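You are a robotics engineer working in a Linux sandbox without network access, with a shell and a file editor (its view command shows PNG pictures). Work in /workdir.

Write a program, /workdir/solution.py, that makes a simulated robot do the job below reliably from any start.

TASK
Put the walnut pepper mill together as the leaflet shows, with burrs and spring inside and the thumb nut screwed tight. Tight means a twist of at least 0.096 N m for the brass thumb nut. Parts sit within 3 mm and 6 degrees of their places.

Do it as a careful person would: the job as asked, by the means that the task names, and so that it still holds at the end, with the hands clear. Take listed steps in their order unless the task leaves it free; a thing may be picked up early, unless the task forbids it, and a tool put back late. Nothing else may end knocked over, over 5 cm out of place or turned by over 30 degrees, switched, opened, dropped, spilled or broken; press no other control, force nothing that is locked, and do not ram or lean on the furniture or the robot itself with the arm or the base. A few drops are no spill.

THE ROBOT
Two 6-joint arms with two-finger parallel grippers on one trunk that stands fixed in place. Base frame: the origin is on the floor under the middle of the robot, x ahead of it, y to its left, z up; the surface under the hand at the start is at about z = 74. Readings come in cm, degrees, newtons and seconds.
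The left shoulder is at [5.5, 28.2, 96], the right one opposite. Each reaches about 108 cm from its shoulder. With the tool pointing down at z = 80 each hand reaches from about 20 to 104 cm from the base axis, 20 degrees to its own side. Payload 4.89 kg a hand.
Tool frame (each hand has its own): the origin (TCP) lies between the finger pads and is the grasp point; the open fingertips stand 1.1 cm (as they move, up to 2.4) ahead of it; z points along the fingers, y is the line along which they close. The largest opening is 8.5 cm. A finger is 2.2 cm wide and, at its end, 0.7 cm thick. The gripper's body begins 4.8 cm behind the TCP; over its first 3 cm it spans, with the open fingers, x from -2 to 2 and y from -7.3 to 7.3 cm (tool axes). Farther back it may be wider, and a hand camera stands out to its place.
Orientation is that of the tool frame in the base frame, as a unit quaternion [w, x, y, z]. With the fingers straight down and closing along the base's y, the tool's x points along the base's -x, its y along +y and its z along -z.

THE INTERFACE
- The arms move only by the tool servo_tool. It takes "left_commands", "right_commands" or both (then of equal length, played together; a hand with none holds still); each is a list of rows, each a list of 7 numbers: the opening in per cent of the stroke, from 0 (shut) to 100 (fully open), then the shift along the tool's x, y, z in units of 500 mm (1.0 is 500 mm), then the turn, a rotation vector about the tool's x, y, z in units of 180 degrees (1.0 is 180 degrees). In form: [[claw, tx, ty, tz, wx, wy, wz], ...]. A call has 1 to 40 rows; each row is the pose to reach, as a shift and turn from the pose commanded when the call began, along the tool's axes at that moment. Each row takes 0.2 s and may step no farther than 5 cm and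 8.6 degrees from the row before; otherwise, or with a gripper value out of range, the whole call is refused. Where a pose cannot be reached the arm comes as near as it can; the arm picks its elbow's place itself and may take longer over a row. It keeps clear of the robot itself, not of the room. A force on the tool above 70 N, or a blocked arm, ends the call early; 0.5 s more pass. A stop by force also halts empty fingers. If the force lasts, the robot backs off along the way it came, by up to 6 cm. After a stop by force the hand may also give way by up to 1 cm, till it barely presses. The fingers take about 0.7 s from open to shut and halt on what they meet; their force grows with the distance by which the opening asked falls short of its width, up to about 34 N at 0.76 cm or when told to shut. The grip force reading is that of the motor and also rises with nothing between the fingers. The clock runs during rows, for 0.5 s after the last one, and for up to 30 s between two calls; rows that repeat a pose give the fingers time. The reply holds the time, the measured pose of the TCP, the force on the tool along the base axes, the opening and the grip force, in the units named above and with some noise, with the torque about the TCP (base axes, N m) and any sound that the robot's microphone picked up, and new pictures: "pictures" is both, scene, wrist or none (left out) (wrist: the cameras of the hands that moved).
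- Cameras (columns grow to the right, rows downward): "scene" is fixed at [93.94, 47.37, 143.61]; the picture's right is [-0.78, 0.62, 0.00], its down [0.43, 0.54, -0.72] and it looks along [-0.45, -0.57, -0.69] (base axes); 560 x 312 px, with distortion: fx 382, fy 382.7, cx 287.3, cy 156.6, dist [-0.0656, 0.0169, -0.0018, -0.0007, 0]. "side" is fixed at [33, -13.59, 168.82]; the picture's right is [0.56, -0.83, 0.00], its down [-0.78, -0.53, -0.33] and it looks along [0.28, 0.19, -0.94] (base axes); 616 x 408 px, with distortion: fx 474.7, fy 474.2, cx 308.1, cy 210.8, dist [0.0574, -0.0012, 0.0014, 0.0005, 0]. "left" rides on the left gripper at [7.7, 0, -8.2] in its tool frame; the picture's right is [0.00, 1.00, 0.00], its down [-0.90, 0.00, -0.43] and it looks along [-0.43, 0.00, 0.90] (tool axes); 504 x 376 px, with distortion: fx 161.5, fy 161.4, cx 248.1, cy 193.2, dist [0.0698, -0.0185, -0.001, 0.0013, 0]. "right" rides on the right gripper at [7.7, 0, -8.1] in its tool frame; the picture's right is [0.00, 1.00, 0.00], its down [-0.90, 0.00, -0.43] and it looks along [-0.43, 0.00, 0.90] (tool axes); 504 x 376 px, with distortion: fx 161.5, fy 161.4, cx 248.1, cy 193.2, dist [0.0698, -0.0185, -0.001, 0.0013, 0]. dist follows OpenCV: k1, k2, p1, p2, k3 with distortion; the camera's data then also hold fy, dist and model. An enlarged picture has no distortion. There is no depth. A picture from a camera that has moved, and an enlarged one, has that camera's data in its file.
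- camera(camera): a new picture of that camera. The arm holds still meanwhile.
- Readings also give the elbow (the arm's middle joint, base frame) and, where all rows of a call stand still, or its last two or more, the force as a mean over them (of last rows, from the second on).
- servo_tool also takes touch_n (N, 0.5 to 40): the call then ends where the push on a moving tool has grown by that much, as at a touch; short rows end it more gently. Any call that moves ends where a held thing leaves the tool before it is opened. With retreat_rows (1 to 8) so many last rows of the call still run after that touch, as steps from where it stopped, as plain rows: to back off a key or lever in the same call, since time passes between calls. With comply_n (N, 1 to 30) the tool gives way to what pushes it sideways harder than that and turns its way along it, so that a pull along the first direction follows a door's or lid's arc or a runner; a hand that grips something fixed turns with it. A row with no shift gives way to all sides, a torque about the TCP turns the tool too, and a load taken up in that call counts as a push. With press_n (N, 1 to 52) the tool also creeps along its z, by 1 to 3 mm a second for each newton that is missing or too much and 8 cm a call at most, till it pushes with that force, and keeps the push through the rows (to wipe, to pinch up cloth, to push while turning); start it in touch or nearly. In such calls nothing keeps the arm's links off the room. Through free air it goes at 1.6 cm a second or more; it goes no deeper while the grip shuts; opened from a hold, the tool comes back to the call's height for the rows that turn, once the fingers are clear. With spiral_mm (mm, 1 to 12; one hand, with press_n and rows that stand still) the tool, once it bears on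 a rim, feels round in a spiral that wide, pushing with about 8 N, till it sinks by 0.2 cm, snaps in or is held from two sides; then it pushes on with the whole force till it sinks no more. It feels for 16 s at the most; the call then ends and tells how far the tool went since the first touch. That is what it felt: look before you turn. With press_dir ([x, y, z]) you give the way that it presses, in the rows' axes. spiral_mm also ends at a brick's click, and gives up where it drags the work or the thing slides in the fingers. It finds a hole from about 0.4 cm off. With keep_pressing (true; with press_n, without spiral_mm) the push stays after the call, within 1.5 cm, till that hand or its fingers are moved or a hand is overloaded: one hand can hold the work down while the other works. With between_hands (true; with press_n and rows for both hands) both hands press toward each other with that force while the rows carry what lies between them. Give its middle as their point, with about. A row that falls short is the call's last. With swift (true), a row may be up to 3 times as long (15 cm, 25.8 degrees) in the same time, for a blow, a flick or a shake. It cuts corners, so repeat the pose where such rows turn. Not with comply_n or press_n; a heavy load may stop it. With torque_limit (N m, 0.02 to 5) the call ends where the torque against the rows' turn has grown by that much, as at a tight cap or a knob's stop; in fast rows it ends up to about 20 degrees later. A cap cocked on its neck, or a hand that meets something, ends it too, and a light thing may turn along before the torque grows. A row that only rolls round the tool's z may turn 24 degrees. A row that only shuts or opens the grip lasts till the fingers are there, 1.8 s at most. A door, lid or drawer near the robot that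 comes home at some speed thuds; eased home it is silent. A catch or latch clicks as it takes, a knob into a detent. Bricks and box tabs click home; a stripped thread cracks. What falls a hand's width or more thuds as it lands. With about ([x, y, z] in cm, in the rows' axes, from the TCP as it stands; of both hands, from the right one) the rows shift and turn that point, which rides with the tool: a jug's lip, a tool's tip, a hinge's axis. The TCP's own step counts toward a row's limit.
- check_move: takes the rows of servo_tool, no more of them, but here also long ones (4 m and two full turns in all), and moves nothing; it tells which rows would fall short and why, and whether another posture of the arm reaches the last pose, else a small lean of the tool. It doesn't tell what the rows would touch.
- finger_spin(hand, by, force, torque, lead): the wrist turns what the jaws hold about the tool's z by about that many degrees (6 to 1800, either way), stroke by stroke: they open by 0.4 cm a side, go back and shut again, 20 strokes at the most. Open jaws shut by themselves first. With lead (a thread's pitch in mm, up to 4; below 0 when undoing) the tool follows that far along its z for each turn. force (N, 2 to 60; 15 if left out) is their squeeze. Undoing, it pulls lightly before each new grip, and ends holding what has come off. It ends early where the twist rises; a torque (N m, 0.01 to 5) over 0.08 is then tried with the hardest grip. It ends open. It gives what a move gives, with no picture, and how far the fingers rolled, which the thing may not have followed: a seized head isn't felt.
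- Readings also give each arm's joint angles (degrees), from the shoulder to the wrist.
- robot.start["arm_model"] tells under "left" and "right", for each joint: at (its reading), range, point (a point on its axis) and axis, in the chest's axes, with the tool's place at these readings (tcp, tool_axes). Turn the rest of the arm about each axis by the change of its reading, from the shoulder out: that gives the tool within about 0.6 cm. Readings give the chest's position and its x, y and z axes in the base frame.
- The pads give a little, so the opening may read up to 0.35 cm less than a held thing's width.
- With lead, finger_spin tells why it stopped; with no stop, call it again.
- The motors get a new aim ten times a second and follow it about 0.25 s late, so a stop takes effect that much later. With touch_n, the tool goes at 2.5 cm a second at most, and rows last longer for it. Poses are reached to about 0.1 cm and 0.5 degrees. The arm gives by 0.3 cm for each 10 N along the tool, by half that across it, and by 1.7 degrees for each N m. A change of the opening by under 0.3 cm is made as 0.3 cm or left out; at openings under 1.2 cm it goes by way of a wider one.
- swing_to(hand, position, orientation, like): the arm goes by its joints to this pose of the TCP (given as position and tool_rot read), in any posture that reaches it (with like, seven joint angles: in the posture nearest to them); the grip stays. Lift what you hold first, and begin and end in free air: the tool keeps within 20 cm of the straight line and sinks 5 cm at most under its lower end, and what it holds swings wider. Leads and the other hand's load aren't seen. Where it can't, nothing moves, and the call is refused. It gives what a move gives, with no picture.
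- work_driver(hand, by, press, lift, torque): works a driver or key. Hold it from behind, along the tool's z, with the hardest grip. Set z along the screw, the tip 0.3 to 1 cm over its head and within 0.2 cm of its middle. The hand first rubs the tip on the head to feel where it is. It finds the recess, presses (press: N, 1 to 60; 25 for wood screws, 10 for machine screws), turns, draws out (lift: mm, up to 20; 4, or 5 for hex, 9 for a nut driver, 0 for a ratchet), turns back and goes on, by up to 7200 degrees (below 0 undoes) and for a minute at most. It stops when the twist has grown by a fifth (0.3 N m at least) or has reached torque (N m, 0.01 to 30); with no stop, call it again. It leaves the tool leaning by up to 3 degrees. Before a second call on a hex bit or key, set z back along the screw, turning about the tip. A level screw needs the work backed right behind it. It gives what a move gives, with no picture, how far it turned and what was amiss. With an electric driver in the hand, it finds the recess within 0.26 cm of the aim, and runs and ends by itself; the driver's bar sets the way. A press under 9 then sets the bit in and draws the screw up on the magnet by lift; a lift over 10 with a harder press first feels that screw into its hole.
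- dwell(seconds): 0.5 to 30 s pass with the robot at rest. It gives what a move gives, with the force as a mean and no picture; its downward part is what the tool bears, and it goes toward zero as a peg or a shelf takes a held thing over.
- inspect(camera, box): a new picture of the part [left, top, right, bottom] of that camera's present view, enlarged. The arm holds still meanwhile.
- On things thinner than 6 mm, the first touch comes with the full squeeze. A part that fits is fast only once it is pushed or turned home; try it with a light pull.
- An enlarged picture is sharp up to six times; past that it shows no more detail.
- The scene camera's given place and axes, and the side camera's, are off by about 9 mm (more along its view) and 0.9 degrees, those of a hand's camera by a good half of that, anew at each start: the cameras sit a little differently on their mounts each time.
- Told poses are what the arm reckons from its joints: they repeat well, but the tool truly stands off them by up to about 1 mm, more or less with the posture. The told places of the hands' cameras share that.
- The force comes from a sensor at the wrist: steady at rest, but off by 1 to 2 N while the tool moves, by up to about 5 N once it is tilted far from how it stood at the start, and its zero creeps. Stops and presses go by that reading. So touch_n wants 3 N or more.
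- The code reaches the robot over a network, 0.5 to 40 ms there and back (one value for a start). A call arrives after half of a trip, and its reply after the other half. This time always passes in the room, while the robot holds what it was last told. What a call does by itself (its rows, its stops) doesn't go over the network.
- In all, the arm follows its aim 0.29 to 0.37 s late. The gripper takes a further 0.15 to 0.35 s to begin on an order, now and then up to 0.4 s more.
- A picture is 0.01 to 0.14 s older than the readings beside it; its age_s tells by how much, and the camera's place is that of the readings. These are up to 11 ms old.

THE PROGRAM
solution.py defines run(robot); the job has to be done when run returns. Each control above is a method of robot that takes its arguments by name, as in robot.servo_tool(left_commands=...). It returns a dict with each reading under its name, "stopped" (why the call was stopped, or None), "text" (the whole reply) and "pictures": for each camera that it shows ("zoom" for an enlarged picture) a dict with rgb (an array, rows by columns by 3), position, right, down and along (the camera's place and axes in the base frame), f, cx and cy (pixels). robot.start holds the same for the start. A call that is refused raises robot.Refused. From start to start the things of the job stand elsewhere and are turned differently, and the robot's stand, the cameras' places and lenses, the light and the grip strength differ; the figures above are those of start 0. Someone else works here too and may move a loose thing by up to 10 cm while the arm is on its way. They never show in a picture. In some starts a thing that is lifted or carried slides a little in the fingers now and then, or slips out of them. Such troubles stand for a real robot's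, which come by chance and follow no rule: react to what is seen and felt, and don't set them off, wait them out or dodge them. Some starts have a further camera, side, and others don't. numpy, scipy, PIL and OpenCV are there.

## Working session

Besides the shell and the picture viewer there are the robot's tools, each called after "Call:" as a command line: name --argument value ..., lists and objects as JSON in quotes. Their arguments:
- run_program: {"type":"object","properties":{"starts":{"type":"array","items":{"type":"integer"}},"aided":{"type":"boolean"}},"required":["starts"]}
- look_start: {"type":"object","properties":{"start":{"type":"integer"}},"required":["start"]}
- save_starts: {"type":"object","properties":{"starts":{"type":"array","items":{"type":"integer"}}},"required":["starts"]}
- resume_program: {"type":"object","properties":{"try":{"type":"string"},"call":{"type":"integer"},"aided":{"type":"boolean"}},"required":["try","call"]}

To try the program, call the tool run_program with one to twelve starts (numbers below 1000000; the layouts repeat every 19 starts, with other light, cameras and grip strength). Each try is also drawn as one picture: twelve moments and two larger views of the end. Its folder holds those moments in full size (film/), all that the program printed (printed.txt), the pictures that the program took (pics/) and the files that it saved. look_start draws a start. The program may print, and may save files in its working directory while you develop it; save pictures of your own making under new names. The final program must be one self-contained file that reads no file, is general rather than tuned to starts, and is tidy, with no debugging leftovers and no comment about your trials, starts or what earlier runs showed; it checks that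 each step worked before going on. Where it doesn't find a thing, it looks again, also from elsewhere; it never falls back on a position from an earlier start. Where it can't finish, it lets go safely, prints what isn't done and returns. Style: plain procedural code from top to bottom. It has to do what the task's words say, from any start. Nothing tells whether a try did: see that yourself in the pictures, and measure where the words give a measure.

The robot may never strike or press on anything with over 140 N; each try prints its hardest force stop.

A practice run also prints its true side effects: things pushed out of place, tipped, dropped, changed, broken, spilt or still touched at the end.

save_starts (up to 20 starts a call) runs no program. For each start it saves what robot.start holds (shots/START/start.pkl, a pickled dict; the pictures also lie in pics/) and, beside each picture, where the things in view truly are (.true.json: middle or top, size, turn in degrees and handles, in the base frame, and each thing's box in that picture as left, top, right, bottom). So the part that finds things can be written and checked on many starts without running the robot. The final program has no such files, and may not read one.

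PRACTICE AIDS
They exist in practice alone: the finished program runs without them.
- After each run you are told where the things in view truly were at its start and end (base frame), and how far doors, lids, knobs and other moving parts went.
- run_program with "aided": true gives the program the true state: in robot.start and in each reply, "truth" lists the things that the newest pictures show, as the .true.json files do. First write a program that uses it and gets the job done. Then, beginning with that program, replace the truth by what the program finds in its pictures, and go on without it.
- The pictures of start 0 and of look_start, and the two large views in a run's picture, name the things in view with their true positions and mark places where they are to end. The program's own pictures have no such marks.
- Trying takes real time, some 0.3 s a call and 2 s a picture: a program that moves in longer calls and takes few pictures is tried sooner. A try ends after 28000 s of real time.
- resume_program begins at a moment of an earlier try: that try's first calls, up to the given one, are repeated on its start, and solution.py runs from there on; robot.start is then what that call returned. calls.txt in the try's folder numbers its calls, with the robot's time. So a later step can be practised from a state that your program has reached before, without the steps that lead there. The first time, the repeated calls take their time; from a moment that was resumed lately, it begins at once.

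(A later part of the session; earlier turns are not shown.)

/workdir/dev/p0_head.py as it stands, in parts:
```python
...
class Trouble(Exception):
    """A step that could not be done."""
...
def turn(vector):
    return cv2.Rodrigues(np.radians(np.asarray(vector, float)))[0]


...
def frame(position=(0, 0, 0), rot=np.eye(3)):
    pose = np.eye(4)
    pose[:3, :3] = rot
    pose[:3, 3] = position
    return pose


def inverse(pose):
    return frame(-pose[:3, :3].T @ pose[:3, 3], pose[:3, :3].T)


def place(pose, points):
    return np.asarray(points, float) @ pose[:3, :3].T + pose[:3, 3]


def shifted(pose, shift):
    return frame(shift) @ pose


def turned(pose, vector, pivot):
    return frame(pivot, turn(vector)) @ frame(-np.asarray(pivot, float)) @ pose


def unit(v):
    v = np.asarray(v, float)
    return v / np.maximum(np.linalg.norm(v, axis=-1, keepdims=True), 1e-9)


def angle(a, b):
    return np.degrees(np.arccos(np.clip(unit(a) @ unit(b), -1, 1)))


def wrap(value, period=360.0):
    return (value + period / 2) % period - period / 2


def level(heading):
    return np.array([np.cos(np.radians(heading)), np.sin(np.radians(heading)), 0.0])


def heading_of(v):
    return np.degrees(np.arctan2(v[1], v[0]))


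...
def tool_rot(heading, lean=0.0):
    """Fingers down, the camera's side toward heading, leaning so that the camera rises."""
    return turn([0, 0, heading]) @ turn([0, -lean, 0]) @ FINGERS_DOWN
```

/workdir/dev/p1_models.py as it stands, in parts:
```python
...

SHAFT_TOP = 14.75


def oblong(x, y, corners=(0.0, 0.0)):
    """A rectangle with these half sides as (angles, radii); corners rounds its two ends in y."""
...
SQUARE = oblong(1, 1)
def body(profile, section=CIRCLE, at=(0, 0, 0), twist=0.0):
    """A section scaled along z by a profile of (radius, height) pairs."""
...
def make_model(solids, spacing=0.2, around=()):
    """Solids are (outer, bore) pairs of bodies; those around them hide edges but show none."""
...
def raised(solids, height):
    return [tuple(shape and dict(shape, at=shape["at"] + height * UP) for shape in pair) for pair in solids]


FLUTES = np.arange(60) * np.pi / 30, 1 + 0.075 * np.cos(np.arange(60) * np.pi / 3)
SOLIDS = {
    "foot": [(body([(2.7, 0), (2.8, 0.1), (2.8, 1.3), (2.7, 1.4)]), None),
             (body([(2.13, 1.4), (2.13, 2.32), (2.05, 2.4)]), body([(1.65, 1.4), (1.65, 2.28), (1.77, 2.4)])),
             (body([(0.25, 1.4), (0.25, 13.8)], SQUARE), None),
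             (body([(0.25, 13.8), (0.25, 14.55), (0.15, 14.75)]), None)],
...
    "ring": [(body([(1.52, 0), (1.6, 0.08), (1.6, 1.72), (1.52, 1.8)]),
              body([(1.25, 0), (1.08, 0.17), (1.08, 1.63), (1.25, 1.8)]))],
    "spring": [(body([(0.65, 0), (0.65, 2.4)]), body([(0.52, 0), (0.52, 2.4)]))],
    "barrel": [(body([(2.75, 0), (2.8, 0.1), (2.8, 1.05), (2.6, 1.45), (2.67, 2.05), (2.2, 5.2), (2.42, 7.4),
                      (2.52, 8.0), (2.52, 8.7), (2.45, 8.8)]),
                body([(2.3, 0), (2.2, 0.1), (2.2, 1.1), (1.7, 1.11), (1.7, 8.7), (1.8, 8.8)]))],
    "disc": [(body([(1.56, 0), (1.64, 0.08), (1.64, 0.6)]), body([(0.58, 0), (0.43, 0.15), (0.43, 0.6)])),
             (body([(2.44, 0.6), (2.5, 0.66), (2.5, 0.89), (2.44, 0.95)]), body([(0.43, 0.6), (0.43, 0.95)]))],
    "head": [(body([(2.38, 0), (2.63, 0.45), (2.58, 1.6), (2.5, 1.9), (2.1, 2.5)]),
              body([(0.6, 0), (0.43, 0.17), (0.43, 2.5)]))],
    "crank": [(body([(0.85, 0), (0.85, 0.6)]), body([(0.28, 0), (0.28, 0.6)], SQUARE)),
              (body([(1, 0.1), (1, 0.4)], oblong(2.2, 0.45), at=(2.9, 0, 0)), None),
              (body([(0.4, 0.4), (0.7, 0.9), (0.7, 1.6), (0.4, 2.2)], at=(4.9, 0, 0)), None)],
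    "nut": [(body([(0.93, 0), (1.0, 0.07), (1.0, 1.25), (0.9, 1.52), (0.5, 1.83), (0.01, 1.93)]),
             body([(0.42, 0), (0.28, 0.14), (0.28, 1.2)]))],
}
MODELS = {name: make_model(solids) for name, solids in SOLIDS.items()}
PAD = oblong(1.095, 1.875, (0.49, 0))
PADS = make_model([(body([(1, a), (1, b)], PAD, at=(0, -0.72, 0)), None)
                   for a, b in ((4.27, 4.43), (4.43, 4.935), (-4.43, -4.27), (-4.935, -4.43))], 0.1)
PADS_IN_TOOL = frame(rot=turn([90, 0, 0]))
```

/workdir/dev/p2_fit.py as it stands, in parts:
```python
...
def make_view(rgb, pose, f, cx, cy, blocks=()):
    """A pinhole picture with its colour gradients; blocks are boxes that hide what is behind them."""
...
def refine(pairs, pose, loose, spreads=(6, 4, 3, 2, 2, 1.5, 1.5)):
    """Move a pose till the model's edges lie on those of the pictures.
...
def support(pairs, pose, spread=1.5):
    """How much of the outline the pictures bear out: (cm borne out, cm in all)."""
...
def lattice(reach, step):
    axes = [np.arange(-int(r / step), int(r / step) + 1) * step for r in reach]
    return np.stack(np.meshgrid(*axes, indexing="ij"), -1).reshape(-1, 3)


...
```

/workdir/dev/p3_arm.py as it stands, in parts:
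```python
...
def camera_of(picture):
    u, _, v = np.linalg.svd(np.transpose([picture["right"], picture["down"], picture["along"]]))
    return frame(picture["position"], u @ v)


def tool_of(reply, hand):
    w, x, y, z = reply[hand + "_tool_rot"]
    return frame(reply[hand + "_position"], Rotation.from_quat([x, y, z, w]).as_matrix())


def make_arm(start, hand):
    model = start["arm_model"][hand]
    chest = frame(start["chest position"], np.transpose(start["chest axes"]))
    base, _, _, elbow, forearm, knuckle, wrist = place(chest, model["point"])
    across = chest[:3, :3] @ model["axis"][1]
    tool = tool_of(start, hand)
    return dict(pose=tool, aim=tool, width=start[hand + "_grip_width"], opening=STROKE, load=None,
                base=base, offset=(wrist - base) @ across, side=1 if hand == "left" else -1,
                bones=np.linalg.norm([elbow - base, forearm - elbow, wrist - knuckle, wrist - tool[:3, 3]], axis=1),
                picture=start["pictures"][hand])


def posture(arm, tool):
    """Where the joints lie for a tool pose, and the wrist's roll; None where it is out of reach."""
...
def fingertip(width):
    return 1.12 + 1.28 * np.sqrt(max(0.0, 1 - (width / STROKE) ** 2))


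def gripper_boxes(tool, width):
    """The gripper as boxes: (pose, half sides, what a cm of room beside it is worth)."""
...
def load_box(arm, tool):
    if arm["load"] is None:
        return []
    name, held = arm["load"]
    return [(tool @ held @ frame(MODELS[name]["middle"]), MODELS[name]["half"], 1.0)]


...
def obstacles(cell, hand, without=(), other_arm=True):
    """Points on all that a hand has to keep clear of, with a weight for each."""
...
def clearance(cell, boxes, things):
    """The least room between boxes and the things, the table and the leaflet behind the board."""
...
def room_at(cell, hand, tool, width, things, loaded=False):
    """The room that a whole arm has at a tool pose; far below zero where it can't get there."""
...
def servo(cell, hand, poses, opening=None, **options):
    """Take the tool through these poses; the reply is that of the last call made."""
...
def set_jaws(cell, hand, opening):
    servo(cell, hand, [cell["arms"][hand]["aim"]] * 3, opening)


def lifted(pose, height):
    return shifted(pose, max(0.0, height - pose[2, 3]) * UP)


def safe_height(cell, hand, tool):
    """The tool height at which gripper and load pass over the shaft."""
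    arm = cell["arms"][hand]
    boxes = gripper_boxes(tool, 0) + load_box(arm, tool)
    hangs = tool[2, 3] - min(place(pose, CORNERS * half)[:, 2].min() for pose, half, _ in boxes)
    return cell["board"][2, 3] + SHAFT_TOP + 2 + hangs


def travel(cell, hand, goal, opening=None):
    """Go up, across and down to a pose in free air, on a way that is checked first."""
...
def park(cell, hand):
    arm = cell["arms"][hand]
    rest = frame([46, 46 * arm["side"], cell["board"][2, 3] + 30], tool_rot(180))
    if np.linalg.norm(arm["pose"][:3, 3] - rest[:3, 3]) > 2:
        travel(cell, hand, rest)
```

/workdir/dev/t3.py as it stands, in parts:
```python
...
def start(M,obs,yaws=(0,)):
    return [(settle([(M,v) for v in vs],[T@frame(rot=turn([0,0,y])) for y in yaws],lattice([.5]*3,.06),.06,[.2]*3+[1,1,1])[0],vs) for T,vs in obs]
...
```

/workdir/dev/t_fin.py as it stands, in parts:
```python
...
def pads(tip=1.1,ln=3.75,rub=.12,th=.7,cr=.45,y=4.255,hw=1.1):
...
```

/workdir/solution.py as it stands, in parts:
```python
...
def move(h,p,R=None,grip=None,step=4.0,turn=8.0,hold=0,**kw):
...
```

View /workdir/pics/s.png

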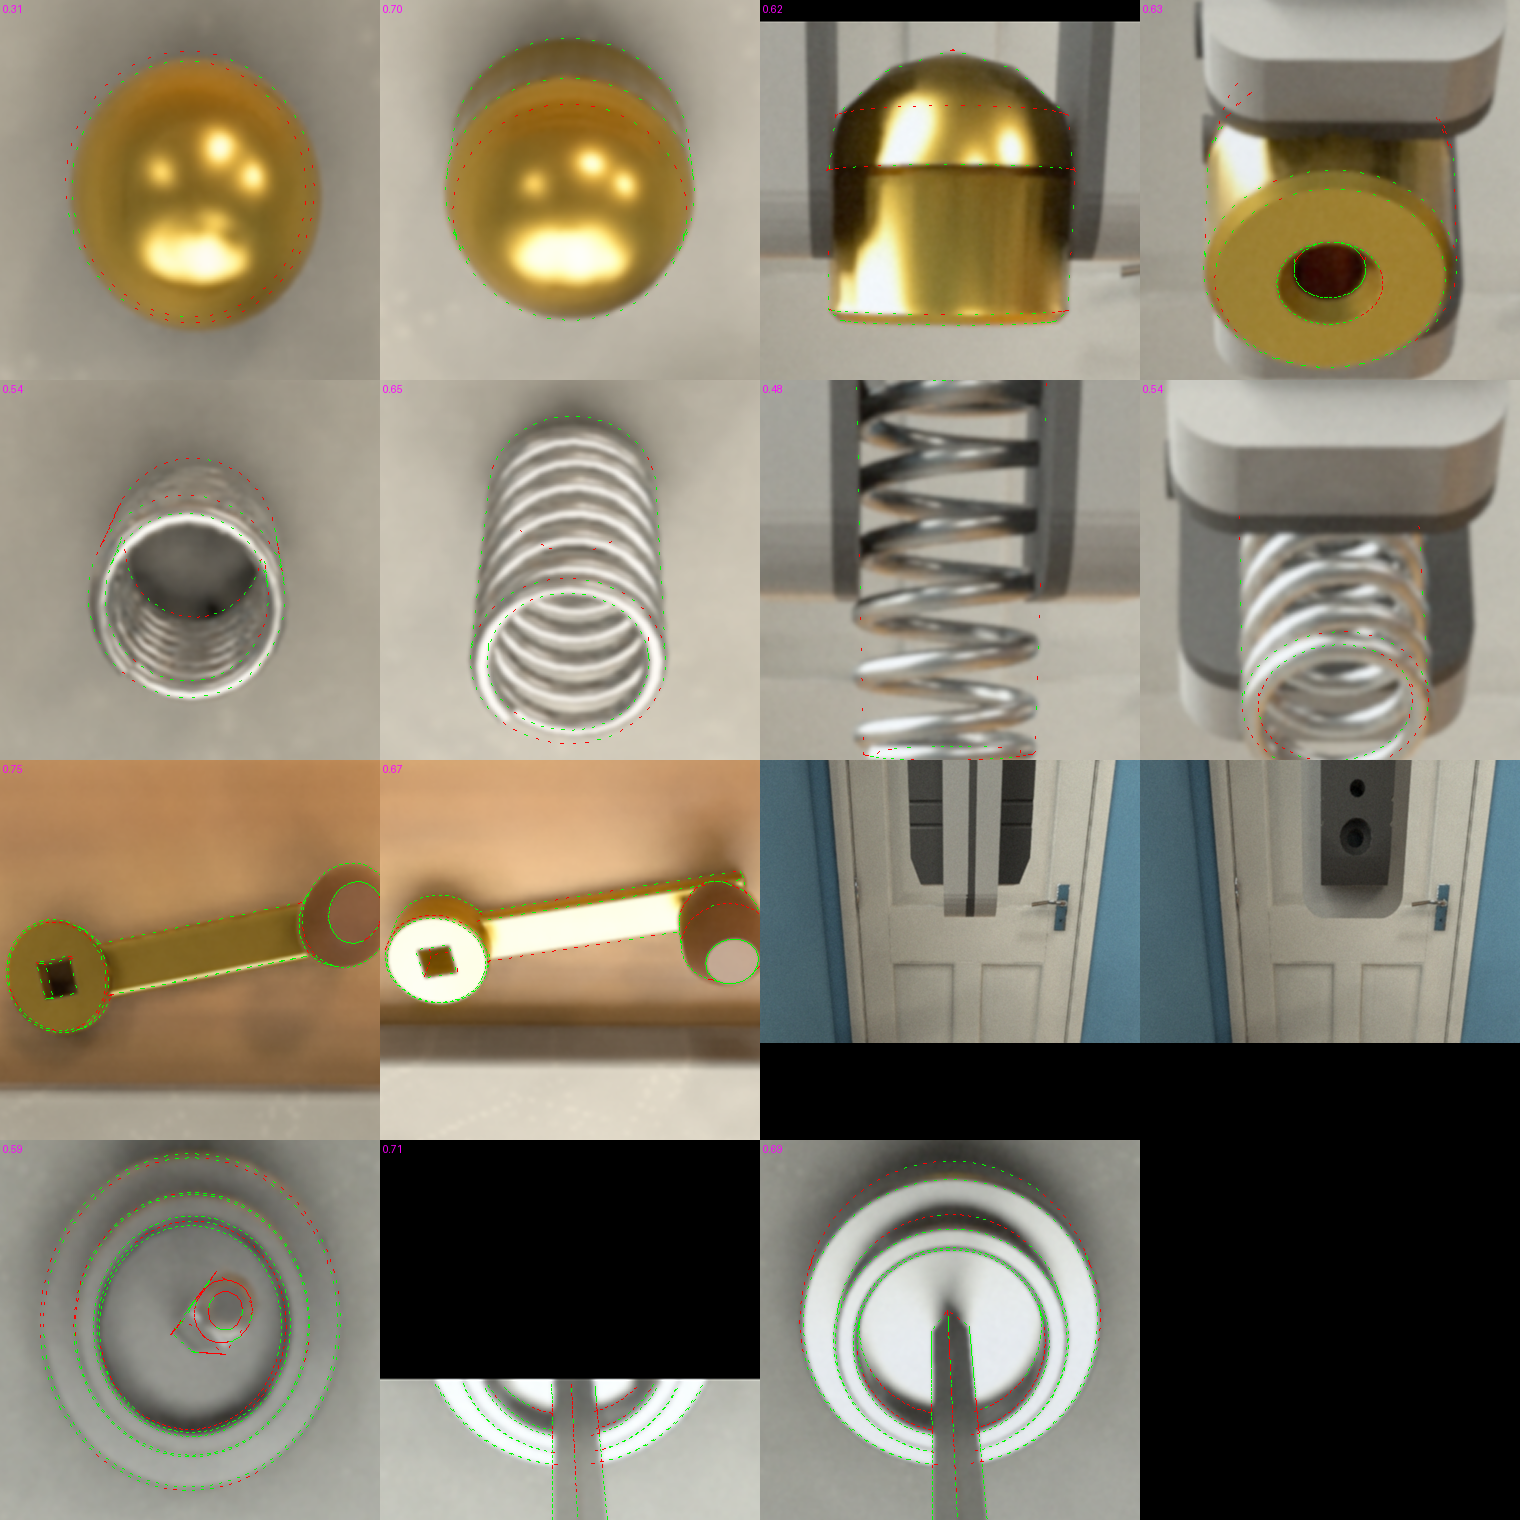

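```bash
cd /workdir/dev; python - <<'E'
s=open('p1_models.py').read()
a=s.index('SOLIDS = {'); b=s.index('MODELS = ')
s=s[:a]+'''SOLIDS = {
    "foot": [(body([(2.72, 0), (2.8, 0.08), (2.8, 1.32), (2.72, 1.4)]), None),
             (body([(2.12, 1.4), (2.12, 2.33), (2.06, 2.4)]), body([(1.67, 1.4), (1.67, 2.3), (1.76, 2.4)])),
             (body([(0.25, 1.4), (0.25, SHOULDER)], SQUARE), None),
             (body([(0.25, SHOULDER), (0.25, 14.55), (0.15, SHAFT_TOP)]), None)],
    "cone": [(body([(0.94, 0), (0.93, 0.3), (0.92, 0.6), (0.9, 0.85), (0.82, 1.1), (0.74, 1.35), (0.658, 1.6)],
                   FLUTES, twist=-14.3), body([(0.295, 0), (0.295, 1.6)], SQUARE))],
    "ring": [(body([(1.52, 0), (1.6, 0.08), (1.6, 1.73), (1.54, 1.8)]),
              body([(1.2, 0), (1.09, 0.12), (1.09, 1.62), (1.28, 1.8)]))],
    "spring": [(body([(0.645, 0.06), (0.645, 2.34)]), body([(0.53, 0.06), (0.53, 2.34)]))],
    "barrel": [(body([(2.79, 0), (2.8, 1.12), (2.63, 1.53), (2.68, 2.1), (2.18, 5.17), (2.43, 7.38), (2.59, 8.0),
                      (2.59, 8.8)]),
                body([(2.26, 0), (2.2, 0.1), (2.2, 1.05), (1.7, 1.06), (1.7, 8.7), (1.79, 8.8)]))],
    "disc": [(body([(1.55, 0), (1.64, 0.08), (1.64, 0.6)]), body([(0.57, 0), (0.425, 0.15), (0.425, 0.6)])),
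             (body([(2.44, 0.6), (2.5, 0.66), (2.5, 0.89), (2.45, 0.95)]), body([(0.425, 0.6), (0.425, 0.95)]))],
    "head": [(body([(2.4, 0), (2.64, 0.5), (2.61, 1.66), (2.17, 2.34), (2.03, 2.5)]),
              body([(0.58, 0), (0.41, 0.15), (0.41, 2.5)]))],
    "crank": [(body([(0.89, 0), (0.89, 0.75), (0.85, 0.79)]), body([(0.295, 0), (0.295, 0.79)], SQUARE)),
              (body([(1, 0), (1, 0.33)], oblong(2.37, 0.42), at=(3.07, 0, 0)), None),
              (body([(0.47, 0.33), (0.66, 0.85), (0.73, 1.3), (0.69, 1.65), (0.4, 2.2)], at=(4.9, 0, 0)), None)],
    "nut": [(body([(0.91, 0), (1.0, 0.08), (1.0, 1.1), (0.975, 1.13), (0.96, 1.3), (0.89, 1.48), (0.72, 1.66),
                   (0.52, 1.79), (0.25, 1.88), (0.01, 1.92)]), body([(0.42, 0), (0.285, 0.14), (0.285, 1.2)]))],
}
'''+s[b:]
s=s.replace("SHAFT_TOP = 14.75\n\n\n","")
s=s.replace("FLUTES = ","SHOULDER, SHAFT_TOP = 13.8, 14.75\nFLUTES = ")
s=s.rstrip('\n')+'''

# The parts in the leaflet's order: the height of each one's seat over the foot's underside, its width where
# it is gripped, how far down the fingertips come on it, and the leans of the hand that let the shaft pass.
ORDER = ("cone", "ring", "spring", "barrel", "disc", "head", "crank", "nut")
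SEAT = dict(foot=0.0, cone=1.4, ring=1.4, spring=3.0, barrel=1.4, disc=9.6, head=10.55, crank=13.05, nut=13.85)
WIDTH = dict(foot=5.6, cone=2.0, ring=3.2, spring=1.3, barrel=5.2, disc=5.0, head=5.25, crank=1.78, nut=2.0)
LOWEST = dict(foot=0.3, cone=0.25, ring=0.7, spring=0.9, barrel=7.4, disc=0.3, head=0.5, crank=0.15, nut=0.3)
LEANS = dict(cone=(27.5, 50), ring=(27.5, 50), spring=(27.5, 50), barrel=(0,), disc=(0, 27.5), head=(0, 27.5),
             crank=(27.5, 0), nut=(0,))
KEYED = ("cone", "crank")


'''
open('p1_models.py','w').write(s)
E
cat > p4_look.py <<'E'
# ---------------------------------------------------------------- looking through a hand's camera

def snap(cell, hand, box):
    """An enlarged picture of a box in the hand camera's view, as a view in the base frame."""
    arm = cell["arms"][hand]
    picture = control(cell, "inspect", camera=hand, box=[int(round(edge)) for edge in box])["pictures"]["zoom"]
    told = camera_of(picture)
    if "mount" not in arm:
        arm["mount"] = arm["lens"] = inverse(arm["pose"]) @ told
    arm["pose"] = told @ inverse(arm["mount"])
    boxes = [box for each in cell["arms"].values() for box in gripper_boxes(each["pose"], each["width"])[:-1]]
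    return make_view(picture["rgb"], arm["pose"] @ arm["lens"], picture["f"], picture["cx"], picture["cy"],
                     [(inverse(pose), half) for pose, half, _ in boxes])


def look(cell, hand, points, margin=0.6):
    """The sharpest view that takes in these points."""
    arm = cell["arms"][hand]
    lens = arm["picture"]
    size = np.array(lens["rgb"].shape[1::-1])
    local = place(inverse(arm["pose"] @ arm.get("lens", arm["mount"])), points)
    flat = local[:, :2] / np.maximum(local[:, 2:], 1)
    square = np.minimum((flat ** 2).sum(1, keepdims=True), 2.5)
    pixels = [lens["cx"], lens["cy"]] + lens["f"] * flat * (1 + lens["dist"][0] * square + lens["dist"][1] * square ** 2)
    half = np.ptp(pixels, axis=0) / 2 + margin * lens["f"] / max(local[:, 2].mean(), 5)
    half = size * np.clip((half / size).max(), 1 / 12, 1 / 2)
    middle = np.clip((pixels.min(0) + pixels.max(0)) / 2, half, size - half)
    return snap(cell, hand, np.r_[middle - half, middle + half])


def seen_from(view, base):
    """The same view, told in another frame."""
    return dict(view, pose=inverse(base) @ view["pose"], blocks=[(to_box @ base, half) for to_box, half in view["blocks"]])


def calibrate(cell, hand):
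    """Find how the camera really sits on the hand, from its view of the open finger pads."""
    arm = cell["arms"][hand]
    set_jaws(cell, hand, STROKE)
    lens = arm["picture"]
    corner = np.array([lens["cx"], lens["cy"]] * 2)
    views = [snap(cell, hand, corner + np.array([left, 12, left + 110, 94]) * lens["f"] / 161.5) for left in (-128, 18)]
    pairs = [(PADS, dict(seen_from(view, arm["pose"]), blocks=())) for view in views]
    loose = [0.5] * 3 + [2] * 3
    pose, share = settle(pairs, [PADS_IN_TOOL], lattice([1.5] * 3, 0.12), 0.12, loose)
    if share > 0.55:
        arm["lens"] = PADS_IN_TOOL @ inverse(refine(pairs, pose, loose)) @ arm["lens"]
    return share > 0.55


def spins(pose, angles):
    return [pose @ frame(rot=turn([0, 0, spin])) for spin in angles]


def find_in_hand(cell, hand):
    """Measure how the load lies between the fingers."""
    arm = cell["arms"][hand]
    name, held = arm["load"]
    model = MODELS[name]
    view = seen_from(look(cell, hand, place(arm["pose"] @ held, model["skin"]), 0.9), arm["pose"])
    pivot = place(held, (LOWEST[name] + 0.5) * UP)
    starts = [turned(pose, [0, tip, 0], pivot) for tip in (0, -8, 8)
              for pose in spins(held, (0, -12, 12) if name in KEYED else (0,))]
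    loose = [0.3, 0.15, 0.3, 2, 4, 4]
    near = settle([(model, view)], [held], lattice([0.25, 0.15, 0.25], 0.05), 0.05, loose)
    wide = settle([(model, view)], starts, lattice([1.0, 0.2, 1.0], 0.07), 0.07, loose)
    pose, share = wide if wide[1] > near[1] + 0.08 else near
    if share < 0.3:
        raise Trouble("the %s is not to be seen between the fingers" % name)
    arm["load"] = name, pose
    return pose


def mill_solids(cell):
    return [pair for name in ("foot", *cell["done"]) for pair in raised(SOLIDS[name], SEAT[name])]


def views_of_mill(cell, hand, tool, spread, points):
    """Two views from either side of the shaft, with the hand kept as it is in the given pose."""
    arm = cell["arms"][hand]
    eye = (tool @ arm["lens"])[:3, 3]
    tip = place(cell["parts"]["foot"], SHAFT_TOP * UP)
    ahead, side = unit(tool[:3, 0] * [1, 1, 0]), unit(tool[:3, 1] * [1, 1, 0])
    forward = -0.28 if tool[2, 0] > 0.25 else 0.28
    things = obstacles(cell, hand)
    views = []
    for sign in (1, -1):
        for scale in (1, 0.6, 0.3):
            offset = scale * (eye[2] - tip[2]) * (forward * ahead + sign * spread * side)
            stand = shifted(tool, (tip + offset - eye) * [1, 1, 0])
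            if room_at(cell, hand, stand, arm["width"], things, True) > 0.4:
                travel(cell, hand, stand)
                views.append(look(cell, hand, points, 1.0))
                if arm["load"]:
                    views[-1]["blocks"] += [(inverse(pose), half) for pose, half, _ in load_box(arm, arm["pose"])]
                break
    if not views:
        raise Trouble("there is no room to look at the mill")
    return views


def fit_mill(cell, views):
    """Measure the place and turn of the mill as far as it is built."""
    model = make_model(mill_solids(cell))
    pairs = [(model, view) for view in views]
    pose, share = settle(pairs, [cell["parts"]["foot"]], lattice([0.9, 0.9, 0.2], 0.07), 0.07,
                         [0.3, 0.3, 0.2, 0.2, 0.2, 2])
    if share < 0.3:
        raise Trouble("the mill is not where it was")
    others = mill_solids(cell)[:2] + mill_solids(cell)[4:]
    pairs = [(make_model(SOLIDS["foot"][2:], 0.1, others), view) for view in views]
    loose = [0.08, 0.08, 0.03, 0.1, 0.1, 6]
    turns = (0,) if cell["done"] else np.arange(0, 90, 10)
    fits = [refine(pairs, start, loose, (3, 2, 2, 1.5, 1.5)) for start in spins(pose, turns)]
    pose = max(fits, key=lambda fit: np.divide(*support(pairs, fit)))
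    for name in ("foot", *cell["done"]):
        cell["parts"][name] = pose @ frame(SEAT[name] * UP)
    return pose


E
cat > p6_handle.py <<'E'
# ---------------------------------------------------------------- choosing a grip

def grip_on(name, spin, lean, height, limits):
    """A part's pose in the tool frame when it is held near the fingertips at that height on its axis.

    limits are (direction, distance) pairs in the part's frame: how far the pads may reach from the gripped point.
    """
    rot = tool_rot(spin, lean)
    corners = np.array([[x * (1.1 - PAD_CORNER), 0, fingertip(WIDTH[name]) - PAD_CORNER] for x in (-1, 1)])
    point = corners.mean(0) - [0.3 * np.sign(lean) * (abs(lean) < 35), 0, 0.6]
    for direction, distance in limits * 6:
        way = (direction @ rot) * [1, 0, 1]
        over = ((corners - point) @ way).max() + PAD_CORNER * np.linalg.norm(way) - distance
        point = point + max(over, 0) * way / max(way @ way, 0.1)
    return inverse(frame(height * UP - rot @ point, rot))


def upright_grip(name, spin, lean, extra=0.0):
    return grip_on(name, spin, lean, LOWEST[name] + extra + 0.5, [(-UP, 0.5)])


def grip_spins(name):
    return (-15, 0, 15, 165, 180, 195) if name == "crank" else range(0, 360, 15)


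def back_off(tool, distance):
    """A pose on the way in to a grip: as nearly above it as the open fingers allow."""
    return shifted(tool, distance * unit(UP - tool[2, 1] * tool[:3, 1]))


def strain(arm, tool):
    """How awkward a pose is for an arm, from 0 to about 1."""
    stance = posture(arm, tool)
    return 0.5 * (stance["roll"] / 166) ** 4 + 5 * max(stance["stretch"] - 0.85, 0) + \
        max(-tool[1, 3] * arm["side"], 0) / 60


def rate(cell, hand, tool, width, things):
    """The worth of a pose that is reached from above: its room, less its strain; None where it won't do."""
    room = room_at(cell, hand, tool, width, things)
    for height in (3, 16):
        if room > 0.15:
            room = min(room, room_at(cell, hand, back_off(tool, height), width, things))
    return min(room, 1.2) - 0.4 * strain(cell["arms"][hand], tool) if room > 0.15 else None


def pick_ratings(cell, hand, name, grips):
    """(worth, grip, opening) for each grip with which a loose part can be taken."""
    points, weights = obstacles(cell, hand, [name], False)
    own = place(cell["parts"][name], MODELS[name]["skin"])
    things = np.concatenate([points, own]), np.r_[weights, np.full(len(own), 4.0)]
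    for held in grips:
        tool = cell["parts"][name] @ inverse(held)
        for play, cost in ((1.6, 0), (0.9, 0.3)) if tool[2, 2] < -0.3 else ():
            worth = rate(cell, hand, tool, WIDTH[name] + play, things)
            if worth is not None:
                yield worth - cost, held, WIDTH[name] + play


def seat_ratings(cell, hand, name, held, turns):
    """{turn on the shaft: worth} for each turn with which a held part can be brought to its seat."""
    things = obstacles(cell, hand, [name, "foot", *cell["done"]], False)
    seat = cell["parts"]["foot"] @ frame((SEAT[name] + 0.3) * UP)
    rated = {spin: rate(cell, hand, pose @ inverse(held), WIDTH[name] + 1.2, things)
             for spin, pose in zip(turns, spins(seat, turns))}
    return {spin: worth for spin, worth in rated.items() if worth is not None}


def plan_mount(cell, name, hands=HANDS):
    """The best (hand, grip, opening) that takes a part from where it lies straight to its seat, or None."""
    plans = []
    for hand in hands:
        for rank, lean in enumerate(LEANS[name]):
            seats = seat_ratings(cell, hand, name, upright_grip(name, 0, lean), range(0, 360, 15))
            for extra in (0, 0.35) if angle(cell["parts"][name][:3, 2], UP) > 8 else (0,):
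                for spin in grip_spins(name):
                    fitting = [worth for turned_by, worth in seats.items()
                               if name not in KEYED or (turned_by - spin) % 90 == 0]
                    grips = [upright_grip(name, spin, lean, extra)] if fitting else []
                    plans += [(worth + max(fitting) - 0.5 * rank - extra, hand, held, opening)
                              for worth, held, opening in pick_ratings(cell, hand, name, grips)]
    return max(plans, key=lambda plan: plan[0])[1:] if plans else None


# ---------------------------------------------------------------- taking and mounting

def check_load(cell, hand):
    arm = cell["arms"][hand]
    name = arm["load"][0]
    if abs(arm["width"] - WIDTH[name]) > 0.45:
        raise Trouble("the %s is not in the fingers" % name)


def refit_part(cell, name, views, reach):
    """Measure a loose part again in close views."""
    pose, model = cell["parts"][name], MODELS[name]
    tilt = 0.5 if angle(pose[:3, 2], UP) < 5 else 4
    turns = dict(cone=range(0, 180, 9), crank=(0, -5, 5)).get(name, (0,)) if reach > 0.5 else (0,)
    pose, share = settle([(model, view) for view in views], spins(pose, turns),
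                         lattice([reach, reach, 0.2], 0.08), 0.08, [0.3, 0.3, 0.1 * tilt + 0.05, tilt, tilt, 4])
    if share < 0.33:
        raise Trouble("the %s is not where it was" % name)
    cell["parts"][name] = pose


def take(cell, name, plan):
    """Pick a loose part up; plan(hands) chooses hand, grip and opening.  Returns the hand."""
    hand, held, opening = plan(HANDS)
    arm, skin = cell["arms"][hand], MODELS[name]["skin"]
    park(cell, HANDS[hand == "left"])
    tool = cell["parts"][name] @ inverse(held)
    travel(cell, hand, lifted(tool, safe_height(cell, hand, tool)), opening)
    views = [look(cell, hand, place(cell["parts"][name], skin), 1.5)]
    refit_part(cell, name, views, 1.0)
    hand, held, opening = plan([hand])
    travel(cell, hand, back_off(cell["parts"][name] @ inverse(held), 3.5), opening)
    views.append(look(cell, hand, place(cell["parts"][name], skin)))
    refit_part(cell, name, views, 0.4)
    tool = cell["parts"][name] @ inverse(held)
    move(cell, hand, back_off(tool, 2.5))
    if move(cell, hand, tool, 0.5, touch_n=6) and np.linalg.norm(arm["pose"][:3, 3] - tool[:3, 3]) > 0.3:
        raise Trouble("the fingers met something on their way to the %s" % name)
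    set_jaws(cell, hand, 0)
    arm["load"] = name, inverse(arm["pose"]) @ cell["parts"].pop(name)
    arm["load"][1][1, 3] -= place(arm["load"][1], (LOWEST[name] + 0.5) * UP)[1]
    check_load(cell, hand)
    move(cell, hand, shifted(arm["aim"], 2.5 * UP), 0.8)
    check_load(cell, hand)
    return hand


def steer(cell, hand, goal, within_cm=0.05):
    """Bring the tool to a pose as closely as the arm can, correcting by its readings."""
    arm = cell["arms"][hand]
    move(cell, hand, goal, 1.0)
    for _ in range(3):
        miss = goal[:3, 3] - arm["pose"][:3, 3]
        if np.hypot(*miss[:2]) < within_cm:
            break
        aim = shifted(arm["aim"], miss * [1, 1, 0])
        servo(cell, hand, [shifted(aim, 0.3 * UP), aim, aim])


def sight_seat(cell, hand):
    """Hover by the shaft and measure it and the load; returns the tool's pose with the load at the foot's origin."""
    arm = cell["arms"][hand]
    name = arm["load"][0]
    held = find_in_hand(cell, hand)
    seats = seat_ratings(cell, hand, name, held, range(0, 360, 90 if name in KEYED else 15))
    if not seats:
        raise Trouble("the %s can't be brought to its seat with this grip" % name)
    spin = frame(rot=turn([0, 0, max(seats, key=seats.get)]))
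    foot = cell["parts"]["foot"]
    tool = foot @ spin @ inverse(held)
    tool = lifted(tool, safe_height(cell, hand, tool))
    views = views_of_mill(cell, hand, tool, 0.4, place(foot, MODELS["foot"]["skin"]))
    check_load(cell, hand)
    found = fit_mill(cell, views)
    quarter = 90 * round(wrap(heading_of(foot[:3, 0]) - heading_of(found[:3, 0])) / 90)
    seat = frame(found[:3, 3], turn([0, 0, heading_of(found[:3, 0]) + quarter])) @ spin
    return seat @ inverse(find_in_hand(cell, hand)), seat


def lowest_release(cell, hand, tool, name):
    """How far down the shaft the hand can bring its load before it would touch the mill."""
    points = place(cell["parts"]["foot"], make_model(mill_solids(cell))["edges"][:, :3])
    width = cell["arms"][hand]["width"]
    for height in np.arange(SEAT[name], SHAFT_TOP, 0.05):
        boxes = gripper_boxes(shifted(tool, height * UP), width)
        if clearance(cell, boxes, (points, np.ones(len(points)))) > 0.1:
            return height
    return SHAFT_TOP


def let_go(cell, hand, pose):
    """Open the fingers; the load is then taken to lie at that pose."""
    arm = cell["arms"][hand]
    name = arm["load"][0]
    set_jaws(cell, hand, WIDTH[name] + 1.2)
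    arm["load"], cell["parts"][name] = None, pose
    move(cell, hand, lifted(arm["aim"], safe_height(cell, hand, arm["aim"])), 1.5)


def mount(cell, hand):
    """Thread the load on the shaft and lower it to its seat."""
    arm = cell["arms"][hand]
    name = arm["load"][0]
    tool, seat = sight_seat(cell, hand)
    release = lowest_release(cell, hand, tool, name)
    move(cell, hand, shifted(tool, (SHAFT_TOP + 1.5) * UP), 2.0)
    steer(cell, hand, shifted(tool, (SHAFT_TOP + 0.4) * UP))
    tool = shifted(arm["aim"], (tool[2, 3] - arm["aim"][2, 3]) * UP)
    for height, step in ((SHOULDER - 0.6, 0.12), (release + 1.2, 0.5), (release, 0.12)):
        if height >= release and tool[2, 3] + height < arm["aim"][2, 3] and \
                move(cell, hand, shifted(tool, height * UP), step, touch_n=5):
            break
    print(name, "release %.2f" % release, "got to %.2f" % (arm["pose"][2, 3] - tool[2, 3]))
    let_go(cell, hand, seat @ frame(SEAT[name] * UP))
    if name in KEYED:
        cell["parts"]["foot"] = seat
    cell["done"].append(name)


E
cat > dbg.py <<'E'
# ---- development tail
import pickle, time, traceback
np.set_printoptions(precision=2, suppress=True, linewidth=160)
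NAMES={'mill foot':'foot','white cone burr':'cone','grey ring burr':'ring','steel spring':'spring','walnut barrel':'barrel','brass bearing disc':'disc','walnut mill head':'head','brass crank':'crank','brass thumb nut':'nut','grey plastic board':'board'}
D=dict(truth={},n=0,t=0,log=open('log.txt','w'))
def log(*a): print('%.1f'%D['t'],*a,file=D['log'],flush=True)
def note(r):
    for t in r.get('truth',[]) or []:
        if t['name'] in NAMES: D['truth'][NAMES[t['name']]]=t
    D['t']=r.get('time',D['t'])
_control=control
def control(cell,name,**a):
    r=_control(cell,name,**a); note(r); D['calls']=D.get('calls',0)+1
    if name=='inspect': D['pic']=r['pictures']['zoom']
    else:
        h=a.get('hand') or ('left' if 'left_commands' in a else 'right')
        log('#%d'%D['calls'],name,h,len(a.get(h+'_commands',[])),{k:v for k,v in a.items() if 'commands' not in k},cell['arms'][h]['pose'][:3,3],'F',r[h+'_ft_force'],'T',r[h+'_wrist_torque'],'w',r[h+'_grip_width'],'j7',r[h+'_joint angles'][6],r['stopped'] or '',
            ' | '.join(l for l in r['text'].split('\n') if not l.startswith(('left_','right_','time:','chest'))))
    return r
_snap=snap
def snap(cell,hand,box):
    v=_snap(cell,hand,box); D['n']+=1; v['id']=D['n']; p=D['pic']; a=cell['arms'][hand]
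    pickle.dump(dict(jpg=cv2.imencode('.png',p['rgb'])[1],pose=v['pose'],f=v['f'],c=v['centre'],blocks=v['blocks'],hand=hand,tool=a['pose'],lens=a['lens'],width=a['width'],load=a['load'],parts=dict(cell.get('parts',{})),done=list(cell.get('done',[])),board=cell.get('board'),truth=dict(D['truth'])),open('v%03d.pkl'%D['n'],'wb'))
    log('#%d'%D['calls'],'view',D['n'],hand,np.round(box))
    return v
_settle=settle
def settle(pairs,*a,**k):
    pose,q=_settle(pairs,*a,**k)
    if not D.get('quiet'):
        nm=[n for n,m in MODELS.items() if m is pairs[0][0]]
        log('   fit',nm,[v.get('id') for _,v in pairs],'%.2f'%q,pose[:3,3],'z',pose[:3,2],'yaw %.1f'%heading_of(pose[:3,0]))
        D.setdefault('fits',[]).append((nm[0] if nm else pairs[0][0]['solids'],[(v.get('id'),v['pose']) for _,v in pairs],pose,q)); pickle.dump(D['fits'],open('fits.pkl','wb'))
    return pose,q
def truth_pose(t):
    p=np.array(t['centre'],float); p[2]=t['foot_top_z'][0]
    if t['name']=='brass crank': p-=2.4*level(t['yaw'])
    return frame(p,turn([0,0,t['yaw']]))
def true_survey(cell):
    b=D['truth']['board']; cell['board']=frame(b['centre'][:2]+[b['foot_top_z'][1]],turn([0,0,b['yaw']+90]))
    cell['parts']={n:truth_pose(t) for n,t in D['truth'].items() if n!='board'}
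E
cat > r1.py <<'E'
def run(robot):
    note(robot.start)
    cell=dict(robot=robot,arms={h:make_arm(robot.start,h) for h in HANDS},done=[])
    for h in HANDS: print(calibrate(cell,h))
    true_survey(cell)
    try:
      for name in ORDER[:-1]:
        t=time.time()
        hand=take(cell,name,lambda hands:plan_mount(cell,name,hands))
        log('held',cell['arms'][hand]['load'][1][:3,3],cell['arms'][hand]['load'][1][:3,2])
        mount(cell,hand)
        look(cell,hand,place(cell['parts']['foot'],MODELS['foot']['skin']))
        print(name,hand,D['truth'][name]['centre'],D['truth'][name]['foot_top_z'],D['truth'][name]['tilt'],D['truth']['foot']['centre'],D['truth']['foot']['yaw'],cell['parts']['foot'][:3,3],'%.1f'%heading_of(cell['parts']['foot'][:3,0]))
    except Exception: traceback.print_exc()
E
cat mk.sh; ./mk.sh p0*.py p1*.py p2*.py p3*.py p4*.py p6*.py dbg.py r1.py; python -c "
exec(open('../solution.py').read())
s=pickle.load(open('../shots/0/start.pkl','rb'))
import json,glob
for f in glob.glob('../shots/0/pics/*.true.json'): note(dict(truth=json.load(open(f))['things']))
cell=dict(robot=None,arms={h:make_arm(s,h) for h in HANDS},done=[])
true_survey(cell)
for h in HANDS: print(posture(cell['arms'][h],cell['arms'][h]['pose']),s[h+'_elbow'])
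for n in ORDER:
    t=time.time(); h,held,o=plan_mount(cell,n); T=cell['parts'][n]@inverse(held); print(n,h,o,held[:3,3],T[:3,3],T[:3,0],'%.1f'%(time.time()-t))
"
```

```text
#!/bin/bash
cd /workdir/dev; cat "$@" > ../solution.py
{'joints': [array([ 66.91,  26.46, 119.74]), array([ 52.78,  26.96, 119.74]), array([ 53.25,  40.35, 119.74]), array([ 17.98,  41.59, 136.8 ])], 'roll': np.float64(2.0128599917480803), 'stretch': np.float64(0.6474220086841042)} [18.79, 40.89, 136.5]
{'joints': [array([ 68.16, -24.2 , 115.08]), array([ 54.05, -25.19, 115.08]), array([ 54.99, -38.55, 115.08]), array([ 21.63, -40.89, 135.53])], 'roll': np.float64(-4.018973441935412), 'stretch': np.float64(0.6447798791919845)} [21.4, -40.22, 135.6]
cone right 3.6 [-0.95  0.    2.53] [ 59.72 -17.43  77.88] [-0.88  0.08  0.46] 2.1
ring left 4.800000000000001 [-1.16 -0.    2.87] [53.38  5.7  78.28] [-0.83 -0.3   0.46] 2.3
spring right 2.9000000000000004 [-1.25  0.    3.13] [ 64.32 -17.61  78.55] [-0.86 -0.23  0.46] 2.1
barrel left 6.800000000000001 [0.   0.   9.53] [57.3  18.5  84.73] [-1.    0.07  0.  ] 1.3
disc right 6.6 [0.   0.   2.46] [ 75.5  -15.3   77.66] [-0.98 -0.21  0.  ] 2.1
head right 6.85 [0.   0.   2.63] [ 66.   -25.6   77.83] [-0.99 -0.16  0.  ] 2.2Traceback (most recent call last):
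  File "<string>", line 10, in <module>
    t=time.time(); h,held,o=plan_mount(cell,n); T=cell['parts'][n]@inverse(held); print(n,h,o,held[:3,3],T[:3,3],T[:3,0],'%.1f'%(time.time()-t))
                   ^^^^^^^^
TypeError: cannot unpack non-iterable NoneType object
```

```bash
cd /workdir/dev; python - <<'E'
s=open('p3_arm.py').read()
s=s.replace('''    base, _, _, elbow, forearm, knuckle, wrist = place(chest, model["point"])
    across = chest[:3, :3] @ model["axis"][1]
    tool = tool_of(start, hand)
''','''    base, _, _, elbow, forearm, knuckle, _ = place(chest, model["point"])
    across = chest[:3, :3] @ model["axis"][1]
    tool = tool_of(start, hand)
    wrist = place(tool, place(inverse(tool), knuckle) * UP)
''')
open('p3_arm.py','w').write(s)
s=open('p6_handle.py').read()
s=s.replace('''def grip_spins(name):
    return (-15, 0, 15, 165, 180, 195) if name == "crank" else range(0, 360, 15)


''','')
s=s.replace("for spin in grip_spins(name):","for spin in range(0, 360, 15):")
s=s.replace('''if angle(cell["parts"][name][:3, 2], UP) > 8 else (0,):''','''if name == "crank" or angle(cell["parts"][name][:3, 2], UP) > 8 else (0,):''')
s=s.replace('''    arm["load"] = name, inverse(arm["pose"]) @ cell["parts"].pop(name)
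    arm["load"][1][1, 3] -= place(arm["load"][1], (LOWEST[name] + 0.5) * UP)[1]
''','''    arm["load"] = name, held
    del cell["parts"][name]
''')
s=s.replace("(0, 0.35)","(0, 0.3)")
open('p6_handle.py','w').write(s)
E
./mk.sh p0*.py p1*.py p2*.py p3*.py p4*.py p6*.py dbg.py r1.py; python -c "
exec(open('../solution.py').read())
s=pickle.load(open('../shots/0/start.pkl','rb'))
import json,glob
for f in glob.glob('../shots/0/pics/*.true.json'): note(dict(truth=json.load(open(f))['things']))
cell=dict(robot=None,arms={h:make_arm(s,h) for h in HANDS},done=[])
true_survey(cell)
for h in HANDS: print(posture(cell['arms'][h],cell['arms'][h]['pose']),s[h+'_elbow'])
for n in ORDER[-2:]:
    t=time.time(); h,held,o=plan_mount(cell,n); T=cell['parts'][n]@inverse(held); print(n,h,o,held[:3,3],T[:3,3],T[:3,0],'%.1f'%(time.time()-t))
"
```

```text
{'joints': [array([ 66.91,  26.46, 129.73]), array([ 56.91,  26.81, 129.73]), array([ 57.38,  40.22, 129.73]), array([ 18.8 ,  41.56, 136.55])], 'roll': np.float64(1.9942130529327111), 'stretch': np.float64(0.7524224926598287)} [18.79, 40.89, 136.5]
{'joints': [array([ 68.16, -24.18, 125.08]), array([ 58.18, -24.88, 125.08]), array([ 59.12, -38.26, 125.08]), array([ 21.45, -40.9 , 135.6 ])], 'roll': np.float64(-4.020383644955366), 'stretch': np.float64(0.7425226303605016)} [21.4, -40.22, 135.6]
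crank right 3.38 [-1.05  0.    2.71] [ 50.34 -17.41  76.89] [-0.87 -0.15  0.46] 2.3
nut right 3.6 [0.   0.   2.66] [56.1  -5.4  77.86] [-0.39 -0.92  0.  ] 1.2
```

Call:
run_program --starts '[0]' --aided true

```text
start 0: the program ran to its end; ended at 200 s after 107 calls; force stops 0; side effects: none; picture: runs/008_start0/film.png
truly, at the start (base frame, cm): mill foot middle [61.8, -2.1, 82.6], turned 85.0 degrees; white cone burr middle [59.4, -17.4, 76.0], turned -50.0 degrees; grey ring burr middle [53.1, 5.6, 76.1], turned 170.0 degrees; steel spring middle [64.0, -17.7, 76.4], turned -45.0 degrees; walnut barrel middle [57.3, 18.5, 79.6], turned 161.0 degrees; brass bearing disc middle [75.5, -15.3, 75.7], turned -63.0 degrees; walnut mill head middle [66.0, -25.6, 76.4], turned -66.0 degrees; brass crank middle [49.6, -15.1, 75.1], turned 100.0 degrees; brass thumb nut middle [56.1, -5.4, 76.1], turned -23.0 degrees; grey plastic board middle [65.8, -7.0, 74.6], turned -90.0 degrees; pepper mill leaflet middle [92.7, -5.8, 87.3], turned -92.0 degrees
truly, at the end (base frame, cm): mill foot middle [61.8, -2.1, 82.6], turned 85.0 degrees; white cone burr middle [61.8, -2.1, 77.4], turned -94.0 degrees; grey ring burr middle [61.8, -2.1, 77.5], turned -158.0 degrees; steel spring middle [61.8, -2.0, 79.4], turned -74.0 degrees; walnut barrel middle [61.8, -2.2, 81.0], turned 146.0 degrees; brass bearing disc middle [75.5, -15.3, 75.7], turned -63.0 degrees; walnut mill head middle [66.0, -25.6, 76.4], turned -66.0 degrees; brass crank middle [49.6, -15.1, 75.1], turned 100.0 degrees; brass thumb nut middle [56.1, -5.4, 76.1], turned -23.0 degrees; pepper mill leaflet middle [92.7, -5.8, 87.3], turned -92.0 degrees; grey plastic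 board middle [65.8, -7.0, 74.6], turned -90.0 degrees; herb rub tin middle [38.8, 56.5, 75.2], turned -79.0 degrees; brown gift box right inner wall middle [39.5, 65.8, 74.1], turned to -0.0 degrees (shut 90.0, open 0.0); brown gift box right wall top middle [39.5, 68.8, 74.1], turned to -0.0 degrees (shut 90.0, open 0.0); brown gift box right outer wall middle [39.5, 71.9, 74.1], turned to -0.0 degrees (shut 90.0, open 0.0); brown gift box right back ear middle [47.3, 72.8, 74.1], turned to 0.0 degrees (shut 90.0, open 0.0)
truly, parts that move: brown gift box right inner wall turns from 90 (shut) to 0 (open) degrees: -0 at the start, -0 to -0 on the way, -0 at the end; brown gift box right wall top turns from 90 (shut) to 0 (open) degrees: -0 at the start, -0 to -0 on the way, -0 at the end; brown gift box right outer wall turns from 90 (shut) to 0 (open) degrees: -0 at the start, -0 to -0 on the way, -0 at the end; brown gift box right back ear turns from 90 (shut) to 0 (open) degrees: 0 at the start, 0 to 0 on the way, 0 at the end; brown gift box right lid wing turns from 90 (shut) to 0 (open) degrees: 0 at the start, 0 to 0 on the way, 0 at the end; brown gift box right front ear turns from 90 (shut) to 0 (open) degrees: -0 at the start, -0 to -0 on the way, -0 at the end
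True
True
cone release 2.20 got to 2.25
cone right [61.9, -2.1, 77.4] [76.6, 78.2] 0 [61.8, -2.1, 82.6] 85.0 [61.79 -2.16 75.22] -93.7
ring release 1.80 got to 1.83
ring left [61.8, -2.1, 77.5] [76.6, 78.4] 0 [61.8, -2.1, 82.6] 85.0 [61.76 -2.09 75.23] -97.3
spring release 3.00 got to 3.02
spring right [61.8, -2.0, 79.4] [78.2, 80.6] 0 [61.8, -2.1, 82.6] 85.0 [61.79 -2.16 75.27] -94.6
barrel release 1.40 got to 1.42
barrel left [61.8, -2.2, 81.0] [76.6, 85.4] 0 [61.8, -2.1, 82.6] 85.0 [61.77 -2.11 75.15] -92.1
Traceback (most recent call last):
  File "solution.py", line 987, in run
    hand=take(cell,name,lambda hands:plan_mount(cell,name,hands))
  File "solution.py", line 850, in take
    hand, held, opening = plan([hand])
    ^^^^^^^^^^^^^^^^^^^
TypeError: cannot unpack non-iterable NoneType object
```

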